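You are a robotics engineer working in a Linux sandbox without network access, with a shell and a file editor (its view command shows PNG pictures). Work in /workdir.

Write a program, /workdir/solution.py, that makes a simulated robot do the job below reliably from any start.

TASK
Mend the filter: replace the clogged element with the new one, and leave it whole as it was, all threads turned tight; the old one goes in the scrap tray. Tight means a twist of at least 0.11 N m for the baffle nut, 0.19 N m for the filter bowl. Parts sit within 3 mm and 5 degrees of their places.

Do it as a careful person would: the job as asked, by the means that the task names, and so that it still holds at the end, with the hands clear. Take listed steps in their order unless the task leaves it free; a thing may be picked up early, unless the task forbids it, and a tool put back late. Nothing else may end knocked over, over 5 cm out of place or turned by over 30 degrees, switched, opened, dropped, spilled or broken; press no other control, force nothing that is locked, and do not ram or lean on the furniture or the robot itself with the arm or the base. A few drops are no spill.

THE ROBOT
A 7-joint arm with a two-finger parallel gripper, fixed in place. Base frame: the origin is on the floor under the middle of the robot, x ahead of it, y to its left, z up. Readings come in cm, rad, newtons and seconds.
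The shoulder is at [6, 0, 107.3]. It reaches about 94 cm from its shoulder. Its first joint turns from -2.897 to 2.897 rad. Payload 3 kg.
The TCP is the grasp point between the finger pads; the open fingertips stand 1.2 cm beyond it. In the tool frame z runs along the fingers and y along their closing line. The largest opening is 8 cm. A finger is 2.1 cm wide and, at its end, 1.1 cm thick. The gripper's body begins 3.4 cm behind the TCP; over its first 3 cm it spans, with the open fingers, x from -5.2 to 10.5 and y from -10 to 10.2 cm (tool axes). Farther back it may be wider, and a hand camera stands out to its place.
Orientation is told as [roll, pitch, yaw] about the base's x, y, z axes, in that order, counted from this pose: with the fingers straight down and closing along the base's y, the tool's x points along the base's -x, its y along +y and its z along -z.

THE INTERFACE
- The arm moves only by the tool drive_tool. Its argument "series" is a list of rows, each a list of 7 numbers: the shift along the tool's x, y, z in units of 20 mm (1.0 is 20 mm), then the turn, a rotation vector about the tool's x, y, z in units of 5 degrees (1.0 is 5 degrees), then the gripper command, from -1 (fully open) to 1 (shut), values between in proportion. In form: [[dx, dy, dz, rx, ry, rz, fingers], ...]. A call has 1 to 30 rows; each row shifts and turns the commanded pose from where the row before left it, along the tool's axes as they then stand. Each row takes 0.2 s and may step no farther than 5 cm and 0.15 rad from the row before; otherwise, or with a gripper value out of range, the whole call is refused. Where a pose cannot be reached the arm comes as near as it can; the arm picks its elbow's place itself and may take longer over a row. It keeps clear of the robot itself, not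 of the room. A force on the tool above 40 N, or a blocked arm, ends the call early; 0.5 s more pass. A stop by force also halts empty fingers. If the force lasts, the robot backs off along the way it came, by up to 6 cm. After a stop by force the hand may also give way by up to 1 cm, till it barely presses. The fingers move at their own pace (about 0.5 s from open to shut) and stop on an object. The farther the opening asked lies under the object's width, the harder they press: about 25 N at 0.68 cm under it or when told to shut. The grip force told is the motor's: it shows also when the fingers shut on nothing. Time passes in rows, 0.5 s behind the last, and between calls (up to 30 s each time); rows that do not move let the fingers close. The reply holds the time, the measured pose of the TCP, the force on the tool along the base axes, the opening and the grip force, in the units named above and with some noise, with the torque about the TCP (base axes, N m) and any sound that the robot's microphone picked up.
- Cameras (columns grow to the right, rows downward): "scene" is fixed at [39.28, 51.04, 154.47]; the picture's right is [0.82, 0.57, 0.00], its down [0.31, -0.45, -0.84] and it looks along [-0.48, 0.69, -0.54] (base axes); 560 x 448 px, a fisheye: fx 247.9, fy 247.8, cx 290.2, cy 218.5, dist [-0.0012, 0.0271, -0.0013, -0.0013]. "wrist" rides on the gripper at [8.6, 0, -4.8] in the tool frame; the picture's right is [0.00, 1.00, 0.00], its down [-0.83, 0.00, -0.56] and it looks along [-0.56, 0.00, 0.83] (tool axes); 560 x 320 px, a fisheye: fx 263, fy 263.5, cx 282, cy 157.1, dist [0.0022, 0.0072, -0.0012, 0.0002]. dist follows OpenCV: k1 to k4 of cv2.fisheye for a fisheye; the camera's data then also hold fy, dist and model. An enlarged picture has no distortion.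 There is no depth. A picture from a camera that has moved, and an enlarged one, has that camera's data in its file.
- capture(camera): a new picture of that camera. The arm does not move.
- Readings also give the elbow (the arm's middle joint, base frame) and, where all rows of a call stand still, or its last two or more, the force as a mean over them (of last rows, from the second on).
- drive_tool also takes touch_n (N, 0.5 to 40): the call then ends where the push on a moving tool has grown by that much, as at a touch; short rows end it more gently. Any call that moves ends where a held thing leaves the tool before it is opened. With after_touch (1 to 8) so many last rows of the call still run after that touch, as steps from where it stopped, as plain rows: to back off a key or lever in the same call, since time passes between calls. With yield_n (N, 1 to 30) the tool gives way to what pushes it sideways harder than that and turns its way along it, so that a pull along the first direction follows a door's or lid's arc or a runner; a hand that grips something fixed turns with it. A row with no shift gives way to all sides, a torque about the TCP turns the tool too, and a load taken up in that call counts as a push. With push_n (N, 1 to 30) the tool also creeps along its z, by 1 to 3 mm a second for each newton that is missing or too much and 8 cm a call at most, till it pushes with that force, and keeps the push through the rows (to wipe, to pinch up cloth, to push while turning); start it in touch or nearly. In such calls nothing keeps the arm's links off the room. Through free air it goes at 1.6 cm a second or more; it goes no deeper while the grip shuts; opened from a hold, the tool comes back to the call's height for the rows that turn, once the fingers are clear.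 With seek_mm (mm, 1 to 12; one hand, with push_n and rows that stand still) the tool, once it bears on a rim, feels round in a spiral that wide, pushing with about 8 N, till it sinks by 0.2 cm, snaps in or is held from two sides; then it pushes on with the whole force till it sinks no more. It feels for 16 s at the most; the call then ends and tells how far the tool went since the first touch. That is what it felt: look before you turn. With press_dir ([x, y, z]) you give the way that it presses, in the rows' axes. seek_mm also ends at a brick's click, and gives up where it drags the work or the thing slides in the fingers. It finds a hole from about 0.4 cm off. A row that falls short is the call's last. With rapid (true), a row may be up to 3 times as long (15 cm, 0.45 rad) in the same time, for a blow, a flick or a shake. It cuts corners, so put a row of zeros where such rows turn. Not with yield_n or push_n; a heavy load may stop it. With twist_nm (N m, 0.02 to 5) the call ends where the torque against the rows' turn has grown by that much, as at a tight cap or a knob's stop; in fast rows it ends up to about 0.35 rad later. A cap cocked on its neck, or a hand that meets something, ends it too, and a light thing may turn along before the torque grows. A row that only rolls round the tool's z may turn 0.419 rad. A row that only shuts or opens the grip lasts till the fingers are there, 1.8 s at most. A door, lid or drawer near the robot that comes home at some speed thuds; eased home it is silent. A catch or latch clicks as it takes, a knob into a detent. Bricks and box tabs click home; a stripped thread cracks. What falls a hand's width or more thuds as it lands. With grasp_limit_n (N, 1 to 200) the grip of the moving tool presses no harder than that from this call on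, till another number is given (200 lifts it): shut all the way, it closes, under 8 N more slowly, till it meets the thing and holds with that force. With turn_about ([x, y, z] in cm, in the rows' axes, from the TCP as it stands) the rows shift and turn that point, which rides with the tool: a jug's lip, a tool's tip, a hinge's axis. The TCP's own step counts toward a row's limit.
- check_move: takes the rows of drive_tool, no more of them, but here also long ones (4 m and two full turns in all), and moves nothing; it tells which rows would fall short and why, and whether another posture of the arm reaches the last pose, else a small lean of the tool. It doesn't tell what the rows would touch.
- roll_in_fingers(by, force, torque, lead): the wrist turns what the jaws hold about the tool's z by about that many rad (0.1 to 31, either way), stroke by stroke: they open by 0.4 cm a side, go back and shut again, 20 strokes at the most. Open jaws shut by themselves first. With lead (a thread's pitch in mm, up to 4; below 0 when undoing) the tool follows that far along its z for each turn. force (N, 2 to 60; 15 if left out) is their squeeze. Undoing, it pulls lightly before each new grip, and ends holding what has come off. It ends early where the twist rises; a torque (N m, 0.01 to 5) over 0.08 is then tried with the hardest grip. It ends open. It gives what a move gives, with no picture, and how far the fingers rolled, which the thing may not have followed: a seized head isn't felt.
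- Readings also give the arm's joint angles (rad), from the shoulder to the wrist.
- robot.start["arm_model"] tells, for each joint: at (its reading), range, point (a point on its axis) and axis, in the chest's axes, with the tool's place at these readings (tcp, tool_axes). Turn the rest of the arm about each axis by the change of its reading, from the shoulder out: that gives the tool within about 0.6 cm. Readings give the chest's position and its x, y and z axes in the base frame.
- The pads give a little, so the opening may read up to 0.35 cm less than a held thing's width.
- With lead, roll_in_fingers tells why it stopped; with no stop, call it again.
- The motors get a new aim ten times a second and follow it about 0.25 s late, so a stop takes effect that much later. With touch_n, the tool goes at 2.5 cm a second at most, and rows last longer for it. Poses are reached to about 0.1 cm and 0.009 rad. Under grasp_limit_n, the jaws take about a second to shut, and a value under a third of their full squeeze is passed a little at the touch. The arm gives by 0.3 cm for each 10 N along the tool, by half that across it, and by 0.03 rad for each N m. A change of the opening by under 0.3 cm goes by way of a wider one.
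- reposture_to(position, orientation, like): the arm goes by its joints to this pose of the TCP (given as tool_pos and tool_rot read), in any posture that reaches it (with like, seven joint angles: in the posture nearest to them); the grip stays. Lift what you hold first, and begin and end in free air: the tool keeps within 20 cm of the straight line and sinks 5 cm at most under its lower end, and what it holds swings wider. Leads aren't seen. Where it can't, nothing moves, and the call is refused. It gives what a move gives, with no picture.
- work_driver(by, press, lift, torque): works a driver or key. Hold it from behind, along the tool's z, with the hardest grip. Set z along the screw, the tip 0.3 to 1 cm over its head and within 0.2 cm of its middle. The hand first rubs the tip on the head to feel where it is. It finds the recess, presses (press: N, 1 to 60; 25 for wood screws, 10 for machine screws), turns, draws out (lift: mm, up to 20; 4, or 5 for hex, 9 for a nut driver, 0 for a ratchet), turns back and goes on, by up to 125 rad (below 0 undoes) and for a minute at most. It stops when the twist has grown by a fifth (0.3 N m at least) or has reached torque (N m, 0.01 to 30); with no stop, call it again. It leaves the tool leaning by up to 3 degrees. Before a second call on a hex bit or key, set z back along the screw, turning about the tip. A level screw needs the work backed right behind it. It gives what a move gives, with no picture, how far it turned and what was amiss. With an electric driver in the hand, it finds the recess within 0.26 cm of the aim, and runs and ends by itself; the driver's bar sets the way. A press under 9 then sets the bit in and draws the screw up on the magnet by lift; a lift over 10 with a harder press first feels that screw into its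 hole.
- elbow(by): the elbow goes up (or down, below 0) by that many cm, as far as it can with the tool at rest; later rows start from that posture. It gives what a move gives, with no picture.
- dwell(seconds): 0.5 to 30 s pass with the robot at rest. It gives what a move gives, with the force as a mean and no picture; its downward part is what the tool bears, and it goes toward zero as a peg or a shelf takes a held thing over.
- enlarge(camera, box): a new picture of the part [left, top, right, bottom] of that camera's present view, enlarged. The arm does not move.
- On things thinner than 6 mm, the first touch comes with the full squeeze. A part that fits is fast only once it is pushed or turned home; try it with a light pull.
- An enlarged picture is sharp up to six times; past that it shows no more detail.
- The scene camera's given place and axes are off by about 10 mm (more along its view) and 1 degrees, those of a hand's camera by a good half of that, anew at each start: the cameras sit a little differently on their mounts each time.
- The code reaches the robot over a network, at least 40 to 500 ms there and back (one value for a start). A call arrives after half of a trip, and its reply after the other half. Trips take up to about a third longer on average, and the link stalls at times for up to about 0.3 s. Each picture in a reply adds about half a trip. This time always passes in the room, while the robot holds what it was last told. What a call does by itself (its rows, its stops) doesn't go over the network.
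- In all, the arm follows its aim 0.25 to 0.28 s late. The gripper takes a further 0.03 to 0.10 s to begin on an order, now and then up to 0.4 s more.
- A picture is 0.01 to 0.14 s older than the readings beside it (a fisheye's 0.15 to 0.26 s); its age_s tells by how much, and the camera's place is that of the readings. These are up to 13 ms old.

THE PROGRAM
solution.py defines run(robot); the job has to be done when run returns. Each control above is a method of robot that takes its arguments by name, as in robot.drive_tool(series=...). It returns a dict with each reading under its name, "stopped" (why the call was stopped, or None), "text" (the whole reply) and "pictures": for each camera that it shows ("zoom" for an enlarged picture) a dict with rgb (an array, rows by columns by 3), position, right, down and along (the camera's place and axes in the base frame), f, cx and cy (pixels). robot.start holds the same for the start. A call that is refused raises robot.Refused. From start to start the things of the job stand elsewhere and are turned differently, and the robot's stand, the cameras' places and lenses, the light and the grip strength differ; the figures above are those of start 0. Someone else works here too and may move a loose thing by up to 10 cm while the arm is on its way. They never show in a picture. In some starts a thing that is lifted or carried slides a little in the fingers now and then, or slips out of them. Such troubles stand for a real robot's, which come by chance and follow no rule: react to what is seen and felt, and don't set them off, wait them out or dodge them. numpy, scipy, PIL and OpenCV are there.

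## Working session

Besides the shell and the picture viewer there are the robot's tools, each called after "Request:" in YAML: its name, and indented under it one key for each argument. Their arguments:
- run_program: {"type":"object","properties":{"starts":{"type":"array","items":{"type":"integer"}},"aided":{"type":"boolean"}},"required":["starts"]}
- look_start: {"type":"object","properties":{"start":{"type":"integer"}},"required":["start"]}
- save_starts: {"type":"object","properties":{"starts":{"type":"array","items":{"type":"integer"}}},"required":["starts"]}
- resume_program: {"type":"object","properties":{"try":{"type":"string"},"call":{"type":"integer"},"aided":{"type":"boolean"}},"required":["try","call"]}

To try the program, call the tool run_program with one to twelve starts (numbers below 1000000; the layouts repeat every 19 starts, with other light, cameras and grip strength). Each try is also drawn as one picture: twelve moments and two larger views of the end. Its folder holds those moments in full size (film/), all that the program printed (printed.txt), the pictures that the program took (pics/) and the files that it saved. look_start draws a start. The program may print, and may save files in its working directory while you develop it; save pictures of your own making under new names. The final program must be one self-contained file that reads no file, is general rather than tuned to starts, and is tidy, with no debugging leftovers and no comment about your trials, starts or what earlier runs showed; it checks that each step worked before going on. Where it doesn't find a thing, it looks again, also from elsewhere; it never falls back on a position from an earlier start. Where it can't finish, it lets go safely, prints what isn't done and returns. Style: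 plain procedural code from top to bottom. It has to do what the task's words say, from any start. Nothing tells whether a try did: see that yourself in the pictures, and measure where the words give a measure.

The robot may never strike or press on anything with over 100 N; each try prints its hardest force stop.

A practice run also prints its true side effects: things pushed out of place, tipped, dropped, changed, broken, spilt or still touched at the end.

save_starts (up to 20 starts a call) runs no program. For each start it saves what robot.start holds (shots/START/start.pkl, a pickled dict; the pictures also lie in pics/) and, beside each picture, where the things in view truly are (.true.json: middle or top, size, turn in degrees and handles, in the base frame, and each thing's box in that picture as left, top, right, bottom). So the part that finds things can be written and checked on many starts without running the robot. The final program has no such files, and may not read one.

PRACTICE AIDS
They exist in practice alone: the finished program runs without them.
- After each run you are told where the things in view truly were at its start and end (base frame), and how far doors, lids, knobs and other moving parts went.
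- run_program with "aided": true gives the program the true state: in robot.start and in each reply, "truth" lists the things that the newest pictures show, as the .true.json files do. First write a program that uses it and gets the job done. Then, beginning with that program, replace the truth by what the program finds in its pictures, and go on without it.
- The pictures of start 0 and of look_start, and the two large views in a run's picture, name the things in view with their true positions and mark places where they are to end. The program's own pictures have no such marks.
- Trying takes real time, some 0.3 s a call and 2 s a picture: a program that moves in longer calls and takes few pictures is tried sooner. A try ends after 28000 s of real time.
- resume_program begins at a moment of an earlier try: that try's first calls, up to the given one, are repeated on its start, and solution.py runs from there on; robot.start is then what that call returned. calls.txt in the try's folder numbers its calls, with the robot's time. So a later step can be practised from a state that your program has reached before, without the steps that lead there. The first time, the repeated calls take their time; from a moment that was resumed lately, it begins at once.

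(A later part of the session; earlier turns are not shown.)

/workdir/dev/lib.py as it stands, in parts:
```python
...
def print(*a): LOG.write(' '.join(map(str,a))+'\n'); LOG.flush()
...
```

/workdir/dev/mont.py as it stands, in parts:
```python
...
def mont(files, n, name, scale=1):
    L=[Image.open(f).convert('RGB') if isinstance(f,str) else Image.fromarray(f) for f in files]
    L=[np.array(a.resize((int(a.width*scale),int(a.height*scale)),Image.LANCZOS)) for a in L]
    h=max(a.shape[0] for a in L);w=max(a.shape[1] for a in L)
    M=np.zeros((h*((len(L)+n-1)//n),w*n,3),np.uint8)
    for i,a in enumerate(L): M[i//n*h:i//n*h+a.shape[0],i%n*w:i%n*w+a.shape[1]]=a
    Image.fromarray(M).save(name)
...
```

View /tmp/m.png

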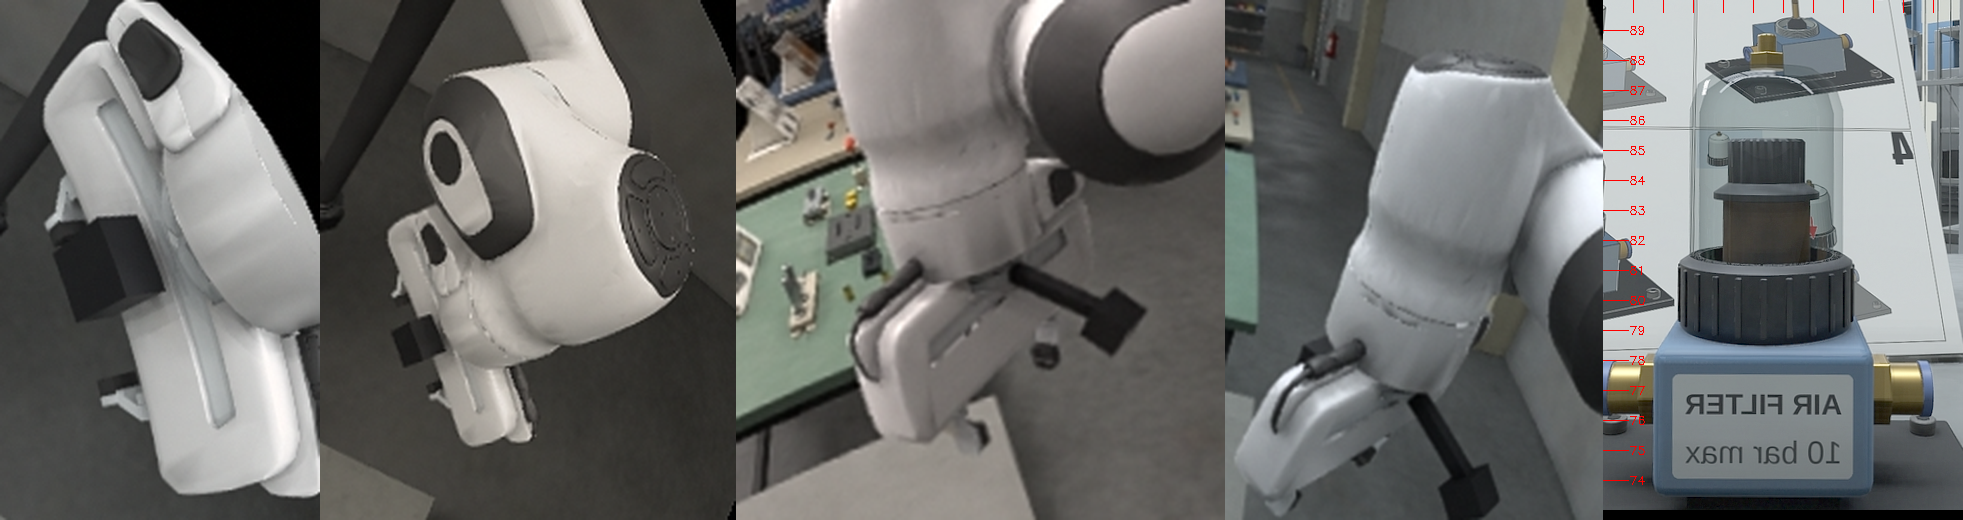

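```bash
cd /workdir; ls; ls dev runs; cat dev/a2.py
```

```text
dev
pics
runs
shots
solution.py
start0
dev:
a1.py
a2.py
c0.py
c1.py
e1.py
e2.py
e3.py
e4.py
e5.py
e6.py
e7.py
lg.sh
lib.py
lib2.py
mont.py
v0.py

runs:
002_start1
003_start0
004_start0
005_start0
006_start0
007_start3
008_start3
009_start3
010_start3
011_start4
012_start5
012_start6
012_start7
012_start9
import numpy as np, cv2
from scipy.spatial.transform import Rotation as Rot
LOG = open('log.txt','w')
def log(*a): LOG.write(' '.join(map(str,a))+'\n'); LOG.flush()
R0 = np.diag([-1.0, 1.0, -1.0]); UP = np.array([0, 0, 1.])
S = {'held': None}
def down(yaw, pitch=0): return Rot.from_euler('z', yaw).as_matrix() @ Rot.from_euler('y', pitch).as_matrix() @ R0
def truth(r): return {t['name']: t for t in r.get('truth', [])}
def note(r, tag=''):
    S['r'] = r; S['p'] = np.array(r['tool_pos'], float); S['R'] = Rot.from_euler('xyz', r['tool_rot']).as_matrix() @ R0
    ex = [l[:110] for l in r['text'].split('\n') if l.split(':')[0] not in ('clock','tool_pos','tool_rot','wrist_force','moment','finger_gap','finger_force','joint angles','elbow','chest position','chest axes',"joints allow a turn about the tool's z of")]
    t = truth(r).get(S['held'])
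    log(tag, r['clock'], 'p', *r['tool_pos'], 'r', *r['tool_rot'], 'F', *r['wrist_force'], 'Mz', r['moment'][2], 'g', r['finger_gap'], r['finger_force'], *ex,
        *(('|', S['held'], 'off', *np.round(S['R'].T @ (np.array(t['centre']) - S['p']), 2), 'z', t['centre'][2], 'yaw', t['yaw'], 'tilt', t['tilt']) if t else ()))
    return r
def drive(robot, rows, tag='', **kw):
    p0, Ra = S['cp'].copy(), S['cR'].copy()
    r = note(robot.drive_tool(series=[[float(x) for x in row] for row in rows], **kw), tag)
    for row in rows:
        S['cp'] = S['cp'] + S['cR'] @ np.array(row[:3]) * 2
        S['cR'] = S['cR'] @ Rot.from_rotvec(np.radians(np.array(row[3:6]) * 5)).as_matrix()
    S['g'] = rows[-1][6]
    if r['stopped'] and "row's line" in r['stopped']:
        d = S['cp'] - p0; d /= np.linalg.norm(d); S['cp'] = p0 + d * (d @ (S['p'] - p0))
    elif r['stopped'] or np.linalg.norm(S['cp'] - S['p']) > 0.6: S['cp'], S['cR'] = S['p'].copy(), S['R'].copy()
    elif 'push_n' in kw: S['cp'][2] = S['p'][2]
    elif np.linalg.norm(r['wrist_force']) < 2 and np.any(np.array(rows)[:, :6]):
        S['cp'] += .3 * (S['p'] - S['cp']); S['cR'] = S['cR'] @ Rot.from_rotvec(.3 * Rot.from_matrix(S['cR'].T @ S['R']).as_rotvec()).as_matrix()
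    return r
def mv(robot, p, R=None, g=None, step=4.0, turn=0.13, still=0, tag='mv', **kw):
    R = S['cR'] if R is None else R; g = S['g'] if g is None else g
    d = p - S['cp']; rv = Rot.from_matrix(S['cR'].T @ R).as_rotvec()
    n = int(max(1, np.ceil(np.linalg.norm(d) / step), np.ceil(np.linalg.norm(rv) / turn)))
    rows = [[*((S['cR'] @ Rot.from_rotvec(rv * i / n).as_matrix()).T @ d / n / 2), *(np.degrees(rv / n) / 5), g] for i in range(n)] + [[0]*6+[g]] * still
    for i in range(0, len(rows), 30):
        r = drive(robot, rows[i:i + 30], tag, **kw)
        if r['stopped']: break
    return r
def settle(robot, p, R=None):
    for i in range(5):
        mv(robot, p, R, tag='settle')
        if np.linalg.norm(p - S['p']) < .08: break
def grip(robot, g, **kw): return drive(robot, [[0]*6+[g]]*3, 'grip', **kw)
def gap(w): return 1 - w / 4
def spin(robot, a, dz=0, rate=0.4, tag='spin', **kw):
    n = int(np.ceil(abs(a) / rate))
    return drive(robot, [[0, 0, -dz / n / 2, 0, 0, -np.degrees(a / n) / 5, S['g']]] * n, tag, **kw)
def rel(y0): return (S['r']['tool_rot'][2] - y0 + np.pi) % (2*np.pi) - np.pi
def seen(robot, name):
    t = truth(shot(robot, 'seek ' + name)).get(name)
    if t is None: raise RuntimeError(name + ' not seen')
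    return t
import pickle
SHOTS = []
def shot(robot, tag, about=None, half=8):
    r = robot.capture(camera='wrist') if about is None else None
    if about is not None:
        cam = S['cam']; q = S['R'].T @ (about - S['p']) - cam[0]; q = cam[1] @ q
        th = np.arctan2(np.hypot(q[0], q[1]), q[2]); px = np.array([282, 157]) + 263 * th * q[:2] / np.hypot(q[0], q[1]); h = 263 * half / np.linalg.norm(q)
        r = robot.enlarge(camera='wrist', box=[int(max(0, px[0] - h)), int(max(0, px[1] - h)), int(min(560, px[0] + h)), int(min(320, px[1] + h))])
    pic = list(r['pictures'].values())[0]
    SHOTS.append(dict(tag=tag, pic=pic, p=S['p'], R=S['R'], gap=S['r']['finger_gap'], truth=r['truth']))
    pickle.dump(SHOTS, open('shots.pkl', 'wb'))
    return r
def roll_rows(a, dz, g, rate=.41):
    n = int(np.ceil(abs(a) / rate)); return [[0, 0, -dz / n / 2, 0, 0, -np.degrees(a / n) / 5, g]] * n
def shift_row(p, g): return [[*(S['cR'].T @ (p - S['cp']) / 2), 0, 0, 0, g]]
def crel(y0): return (np.arctan2(-S['cR'][0, 1], S['cR'][1, 1]) - y0 + np.pi - .8) % (2*np.pi) - np.pi + .8
LO, HI = -1.6, 2.4
def undo(robot, c, z, y0, name, width, pitch):
    S['held'] = name; o = gap(width + 1.5); rise = pitch * (HI - LO) / 2 / np.pi
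    for k in range(20):
        rows = [[0]*6+[o]] + shift_row(c + z * UP, o) + roll_rows(LO - crel(y0), 0, o) + [[0]*6+[1]] + roll_rows(HI - LO, rise, 1) + [[0, 0, -.15, 0, 0, 0, 1]] + [[0]*6+[1]] * 3
        r = drive(robot, rows, 'UNDO'); z += rise
        if r['mean force'][2] > -2.5: return z
def holds(w): return abs(S['r']['finger_gap'] - w) < .6
def carry(robot, p, R, w, **kw):
    r = mv(robot, p, R, tag='CARRY', **kw)
    if (r['stopped'] and 'reach' not in r['stopped']) or not holds(w):
        log('LOST', r['text']); r = robot.dwell(seconds=2); note(r, 'after'); log(r['truth']); shot(robot, 'lost')
        mv(robot, S['p'] * [1, 1, 0] + 100 * UP, g=-1, still=1); log(shot(robot, 'lost2')['truth'])
        raise RuntimeError('lost ' + S['held'])
def setdown(robot, b, z, y0, w):
    carry(robot, b + S['cp'][2] * UP, down(y0), w); carry(robot, b + (z + 2) * UP, None, w); shot(robot, 'held ' + S['held'])
    mv(robot, b + (z - 1) * UP, step=.3, touch_n=3, tag='SET'); grip(robot, gap(min(8, w + 2))); mv(robot, b + 95 * UP); S['held'] = None
def pick(robot, name, b, z, yaw, w, c):
    for k in range(4):
        mv(robot, S['cp'] * [1, 1, 0] + 97 * UP, g=gap(min(8, w + 2.5))); mv(robot, b + 97 * UP, down(yaw))
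        t = seen(robot, name); b = np.array(t['centre']) * [1, 1, 0]
        d = c - b
        if np.linalg.norm(d) < 15 and name != 'filter bowl':
            a = (np.arctan2(d[1], d[0]) - yaw + np.pi) % (2 * np.pi) - np.pi
            if abs(a) < 2.: yaw += a
        mv(robot, b + 97 * UP, down(yaw)); mv(robot, b + (z + 3.5) * UP); settle(robot, b + (z + 3.5) * UP)
        b2 = np.array(seen(robot, name)['centre']) * [1, 1, 0]
        if np.linalg.norm(b2 - b) > .3: log('MOVED early', name, b, b2); b = b2; continue
        mv(robot, b + z * UP, touch_n=6, step=.5); S['held'] = name
        grip(robot, 1)
        if holds(w): return S['R'].T @ (b - S['p'] * [1, 1, 0]) * [1, 0, 0]
        log('MOVED late', name); S['held'] = None
    raise RuntimeError('no pick')
def doup(robot, c, z, y0, name, width, pitch, twist, off):
    R = down(y0 + 1.5); o = gap(width + 1.5)
    carry(robot, c - R @ off + S['cp'][2] * UP, R, width); carry(robot, c - R @ off + (z + 1.5) * UP, R, width, step=1.5)
    settle(robot, c - R @ off + (z + 1.5) * UP, R); shot(robot, 'above ' + name)
    mv(robot, S['cp'] - 2.5 * UP, step=.25, touch_n=3, tag='TOUCH')
    drive(robot, [[0]*6+[1]]*3, 'SEEK', push_n=6, seek_mm=4)
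    for k in range(18):
        a = LO - crel(y0)
        r = spin(robot, a, 0 if k == 0 else pitch * a / 2 / np.pi, rate=0.3, twist_nm=twist, **({'push_n': 4} if k == 0 else {}), tag='doup')
        if r['stopped']: break
        z += pitch * a / 2 / np.pi
        drive(robot, [[0]*6+[o]] + shift_row(c + z * UP, o) + roll_rows(HI - crel(y0), 0, o) + [[0]*6+[1]], 'back')
    for i in range(S['probe']):
        r = spin(robot, -0.08, tag='probe')
        if r['moment'][2] > S['top'][name]: break
    grip(robot, gap(width + 2)); S['held'] = None; mv(robot, c + 97 * UP)
def job(robot):
    r = note(robot.start); S['cp'], S['cR'], S['g'] = S['p'].copy(), S['R'].copy(), -1; S['probe'] = 8; S['top'] = {'baffle nut': .25, 'filter bowl': .7}
    w = robot.start['pictures']['wrist']; S['cam'] = (S['R'].T @ (w['position'] - S['p']), np.array([w['right'], w['down'], w['along']]) @ S['R'])
    T = truth(robot.start)
    c = np.array(T['filter bowl']['centre']); y0 = np.radians(T['filter bowl']['yaw'] + 90); c[2] = 0
    u = np.array([np.cos(y0), np.sin(y0), 0]); v = np.array([-u[1], u[0], 0])
    mv(robot, c - 8 * u + 112 * UP, down(y0), still=1)
    T = truth(shot(robot, 'survey')); log(T)
    pl = c + 75 * UP
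    shot(robot, 'cal0', pl, 9)
    mv(robot, c - 6 * u + 100 * UP, down(y0, -.3), still=1); shot(robot, 'cal1', pl, 9)
    mv(robot, c + 5 * u + 104 * UP, down(y0, .35), still=1); shot(robot, 'cal2', pl, 9)
    mv(robot, c + 100 * UP, down(y0 + 1.5), still=1); shot(robot, 'cal3', pl, 9); shot(robot, 'side')
    mv(robot, c + 95 * UP, down(y0), still=1); shot(robot, 'cal4', pl, 9)
    mv(robot, c + 95 * UP, down(y0 - 1.5), still=1); shot(robot, 'cal5', pl, 9); shot(robot, 'side')
    e = np.array(T['new element']['centre']) * [1, 1, 0]; t = np.array(T['scrap tray'].get('centre') or T['scrap tray']['top']) * [1, 1, 0]
    bb = c - 13 * u - 14 * v
    bn = max([c + a * u + b * v for a in (-13, -6) for b in (12, 24)], key=lambda q: np.linalg.norm(q - e))
    mv(robot, c + 86.0 * UP, step=2)
    z = undo(robot, c, 85.8, y0, 'filter bowl', 4.9, 0.2)
    carry(robot, c + (z + 7) * UP, None, 4.9, step=1); setdown(robot, bb, 80.3, y0, 4.9)
    mv(robot, c + 95 * UP); mv(robot, c + 85.2 * UP, step=2, g=0)
    z = undo(robot, c, 85.2, y0, 'baffle nut', 2.35, 0.1)
    carry(robot, c + 89 * UP, None, 2.35, step=1); setdown(robot, bn, 75.65, y0, 2.35)
    mv(robot, c + 95 * UP); mv(robot, c + 82.8 * UP, step=2, g=gap(4.8)); S['held'] = 'clogged element'; grip(robot, 1)
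    carry(robot, c + 89 * UP, None, 2.7, step=1); setdown(robot, t, 77.7, y0, 2.7)
    off = pick(robot, 'new element', e, 77.2, y0, 2.7, c)
    carry(robot, S['cp'] * [1, 1, 0] + 89 * UP, None, 2.7); carry(robot, c - down(y0) @ off + 89 * UP, down(y0), 2.7); carry(robot, S['cp'] - 3 * UP, None, 2.7)
    settle(robot, c - down(y0) @ off + 86 * UP); mv(robot, S['cp'] - 4 * UP, step=.3, touch_n=4, tag='SET'); grip(robot, gap(4.8)); mv(robot, c + 95 * UP)
    off = pick(robot, 'baffle nut', bn, 75.7, y0, 2.35, c)
    carry(robot, S['cp'] * [1, 1, 0] + 89 * UP, None, 2.35)
    doup(robot, c, 85.85, y0, 'baffle nut', 2.35, .1, .08, off)
    off = pick(robot, 'filter bowl', bb, 80.2, y0, 4.9, c)
    carry(robot, S['cp'] * [1, 1, 0] + 93.5 * UP, None, 4.9)
    doup(robot, c, 86.4, y0, 'filter bowl', 4.9, .2, .12, off)
    shot(robot, 'end')
def run(robot):
    try: job(robot)
    except RuntimeError as e: print('FAILED', e)
```

```bash
cd /workdir; cat dev/v0.py; cat dev/c1.py; cat dev/mont.py; cat dev/lg.sh
```

```text
import numpy as np, cv2, pickle
from scipy.spatial.transform import Rotation as Rot
from scipy.optimize import least_squares
UP=np.array([0,0,1.])
def cam_of(pic, fix):
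    A = np.array([pic['right'], pic['down'], pic['along']], float); u,_,vt=np.linalg.svd(A); A=u@vt
    return pic['position'] + fix[:3] @ A, Rot.from_rotvec(fix[3:]).as_matrix() @ A
def project(pic, P, fix):
    o, A = cam_of(pic, fix); q = (P - o) @ A.T
    r = np.maximum(np.hypot(q[..., 0], q[..., 1]), 1e-9)
    if pic.get('model') == 'fisheye':
        t = np.arctan2(r, q[..., 2]); k = pic['dist']; s = t * (1 + k[0]*t**2 + k[1]*t**4 + k[2]*t**6 + k[3]*t**8) / r
    else: s = 1 / np.maximum(q[..., 2], 1e-3)
    return np.stack([pic['cx'] + pic['f'] * s * q[..., 0], pic['cy'] + pic.get('fy', pic['f']) * s * q[..., 1]], -1)
def sample(img, px):
    px = px.astype(np.float32); sh=px.shape[:-1]; px=px.reshape(-1,px.shape[-2],2) if px.ndim>2 else px[None]
    o=cv2.remap(img, px[..., 0], px[..., 1], cv2.INTER_LINEAR, borderMode=cv2.BORDER_REPLICATE); return o.reshape(sh+img.shape[2:])
def grid(c, yaw, hu, hv, res):
    u = np.array([np.cos(yaw), np.sin(yaw), 0]); v = np.array([-u[1], u[0], 0])
    a = np.arange(-round(hu/res), round(hu/res)+1)*res; b = np.arange(-round(hv/res), round(hv/res)+1)*res
    return c + a[:, None, None] * u + b[None, :, None] * v
def ring(res):
    g = np.arange(-round(.7/res), round(.7/res)+1)*res; r = np.hypot(*np.meshgrid(g, g))
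    return cv2.GaussianBlur(((r > .25) & (r < .5)).astype(np.float32), (0, 0), .04/res)
def screws(pic, pts, yaw, fix, reach):
    g = pic['rgb'].astype(np.float32).mean(2); out = []; res=.025; T = ring(res); h = T.shape[0] // 2
    for P in pts:
        G = grid(P, yaw, reach + .7, reach + .7, res); m = cv2.matchTemplate(sample(g, project(pic, G, fix)), T, cv2.TM_CCOEFF_NORMED)
        _, best, _, (j, i) = cv2.minMaxLoc(m); out.append((best, project(pic, G[i + h, j + h], fix)))
    return out
import sys; sys.path.insert(0,'dev')
from v0 import *
np.set_printoptions(precision=3,suppress=True,linewidth=200)
for s in (5,6,7,9):
    sh=[x for x in pickle.load(open(f'runs/012_start{s}/shots.pkl','rb')) if x['tag'].startswith('cal')]
    k=sh[0];p=k['pic'];mp=k['R'].T@(p['position']-k['p']);mA=np.array([p['right'],p['down'],p['along']])@k['R']
    for k in sh:
        p=k['pic'];p['position']=k['p']+k['R']@mp;p['right'],p['down'],p['along']=mA@k['R'].T
    c=np.array([t for t in sh[0]['truth'] if t['name']=='filter bowl'][0]['centre']); yaw=np.pi/4
    u=np.array([1,1,0])/2**.5;v=np.array([-1,1,0])/2**.5; c=round(c@u)*u+round(c@v)*v
    def pts(x): 
        uu=np.array([np.cos(x[3]),np.sin(x[3]),0]);vv=np.array([-uu[1],uu[0],0])
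        return np.array([x[:3]+i*x[4]*uu+j*x[5]*vv for i in(-1,1) for j in(-1,1)])
    x=np.array([c[0],c[1],75,yaw,3.8,5.8,0,0,0,0,0,0])
    for reach in (1.3,.4):
        obs=[screws(k['pic'],pts(x),yaw,x[6:],reach) for k in sh]
        def f(x): return np.concatenate([(project(k['pic'],pts(x),x[6:])-np.array([o[1] for o in ob]))[[o[0]>.6 for o in ob]].ravel() for k,ob in zip(sh,obs)])
        x=least_squares(f,x,loss='soft_l1',x_scale=[1,1,1,.1,1,1,1,1,1,.03,.03,.03]).x
    print(s,'err',x[:2]-c[:2],'z',x[2:6],'fix',x[6:],'rms',f(x).std(),'n',len(f(x))//2, 'min',np.sort([o[0] for ob in obs for o in ob])[:6])
import sys, numpy as np
from PIL import Image
def mont(files, n, name, scale=1):
    L=[Image.open(f).convert('RGB') if isinstance(f,str) else Image.fromarray(f) for f in files]
    L=[np.array(a.resize((int(a.width*scale),int(a.height*scale)),Image.LANCZOS)) for a in L]
    h=max(a.shape[0] for a in L);w=max(a.shape[1] for a in L)
    M=np.zeros((h*((len(L)+n-1)//n),w*n,3),np.uint8)
    for i,a in enumerate(L): M[i//n*h:i//n*h+a.shape[0],i%n*w:i%n*w+a.shape[1]]=a
    Image.fromarray(M).save(name)
if __name__=='__main__': mont(sys.argv[4:],int(sys.argv[2]),sys.argv[1],float(sys.argv[3]))
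#!/bin/bash
grep "$2" runs/$1/log.txt | sed 's/stopped in row/st/; s/; the commanded[^|]*//; s/mean force/mF/; s/stops so far: [0-9]*, the hardest at [0-9]* N//; s/the force on the tool changed by as much as was asked/touch/; s/filter bowl/bowl/; s/baffle nut/nut/' | cut -c1-${3:-230}
```

```bash
cd /workdir; python3 - <<'E'
import pickle,sys
sys.path.insert(0,'dev')
from mont import mont
sh=pickle.load(open('runs/012_start9/shots.pkl','rb'))
print([ (i,k['tag']) for i,k in enumerate(sh)])
mont([k['pic']['rgb'] for k in sh if not k['tag'].startswith('cal')],3,'pics/m9.png',1)
L=[pickle.load(open(f'shots/{s}/start.pkl','rb'))['pictures']['wrist']['rgb'] for s in range(19)]
mont(L,4,'pics/starts.png',.8)
E
cat shots/0/pics/*wrist*.true.json | head -100; ls shots/0 shots/0/pics
```

```text
[(0, 'survey'), (1, 'cal0'), (2, 'cal1'), (3, 'cal2'), (4, 'cal3'), (5, 'side'), (6, 'cal4'), (7, 'cal5'), (8, 'side'), (9, 'held filter bowl'), (10, 'held baffle nut'), (11, 'held clogged element'), (12, 'seek new element'), (13, 'seek new element'), (14, 'seek baffle nut'), (15, 'seek baffle nut'), (16, 'seek baffle nut'), (17, 'seek baffle nut'), (18, 'above baffle nut'), (19, 'seek filter bowl'), (20, 'seek filter bowl'), (21, 'above filter bowl'), (22, 'end')]
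{"time_s": 0.0, "things": [{"name": "new element", "centre": [27.7, 70.8, 76.0], "size": [2.8, 2.8, 4.0], "yaw": 81.0, "tilt": 0, "foot_top_z": [74.0, 78.0], "box": [392, 170, 409, 191]}, {"name": "baffle nut", "centre": [38.2, 59.4, 84.5], "size": [3.4, 3.4, 1.9], "yaw": -45.0, "tilt": 0, "foot_top_z": [83.6, 85.5], "box": [345, 233, 361, 249]}, {"name": "filter bowl", "centre": [38.2, 59.4, 84.2], "size": [5.6, 5.6, 9.2], "yaw": -45.0, "tilt": 0, "foot_top_z": [79.6, 88.8], "box": [336, 217, 367, 259]}, {"name": "clogged element", "centre": [38.2, 59.4, 81.6], "size": [2.8, 2.8, 4.0], "yaw": -45.0, "tilt": 0, "foot_top_z": [79.6, 83.6], "box": [344, 227, 357, 238]}, {"name": "scrap tray", "top": [58.0, 41.0, 74.5], "size": [14.8, 10.8], "yaw": -45.0}]}shots/0:
pics
start.pkl

shots/0/pics:
000_scene.json
000_scene.png
000_scene.true.json
000_wrist.json
000_wrist.png
000_wrist.true.json
```

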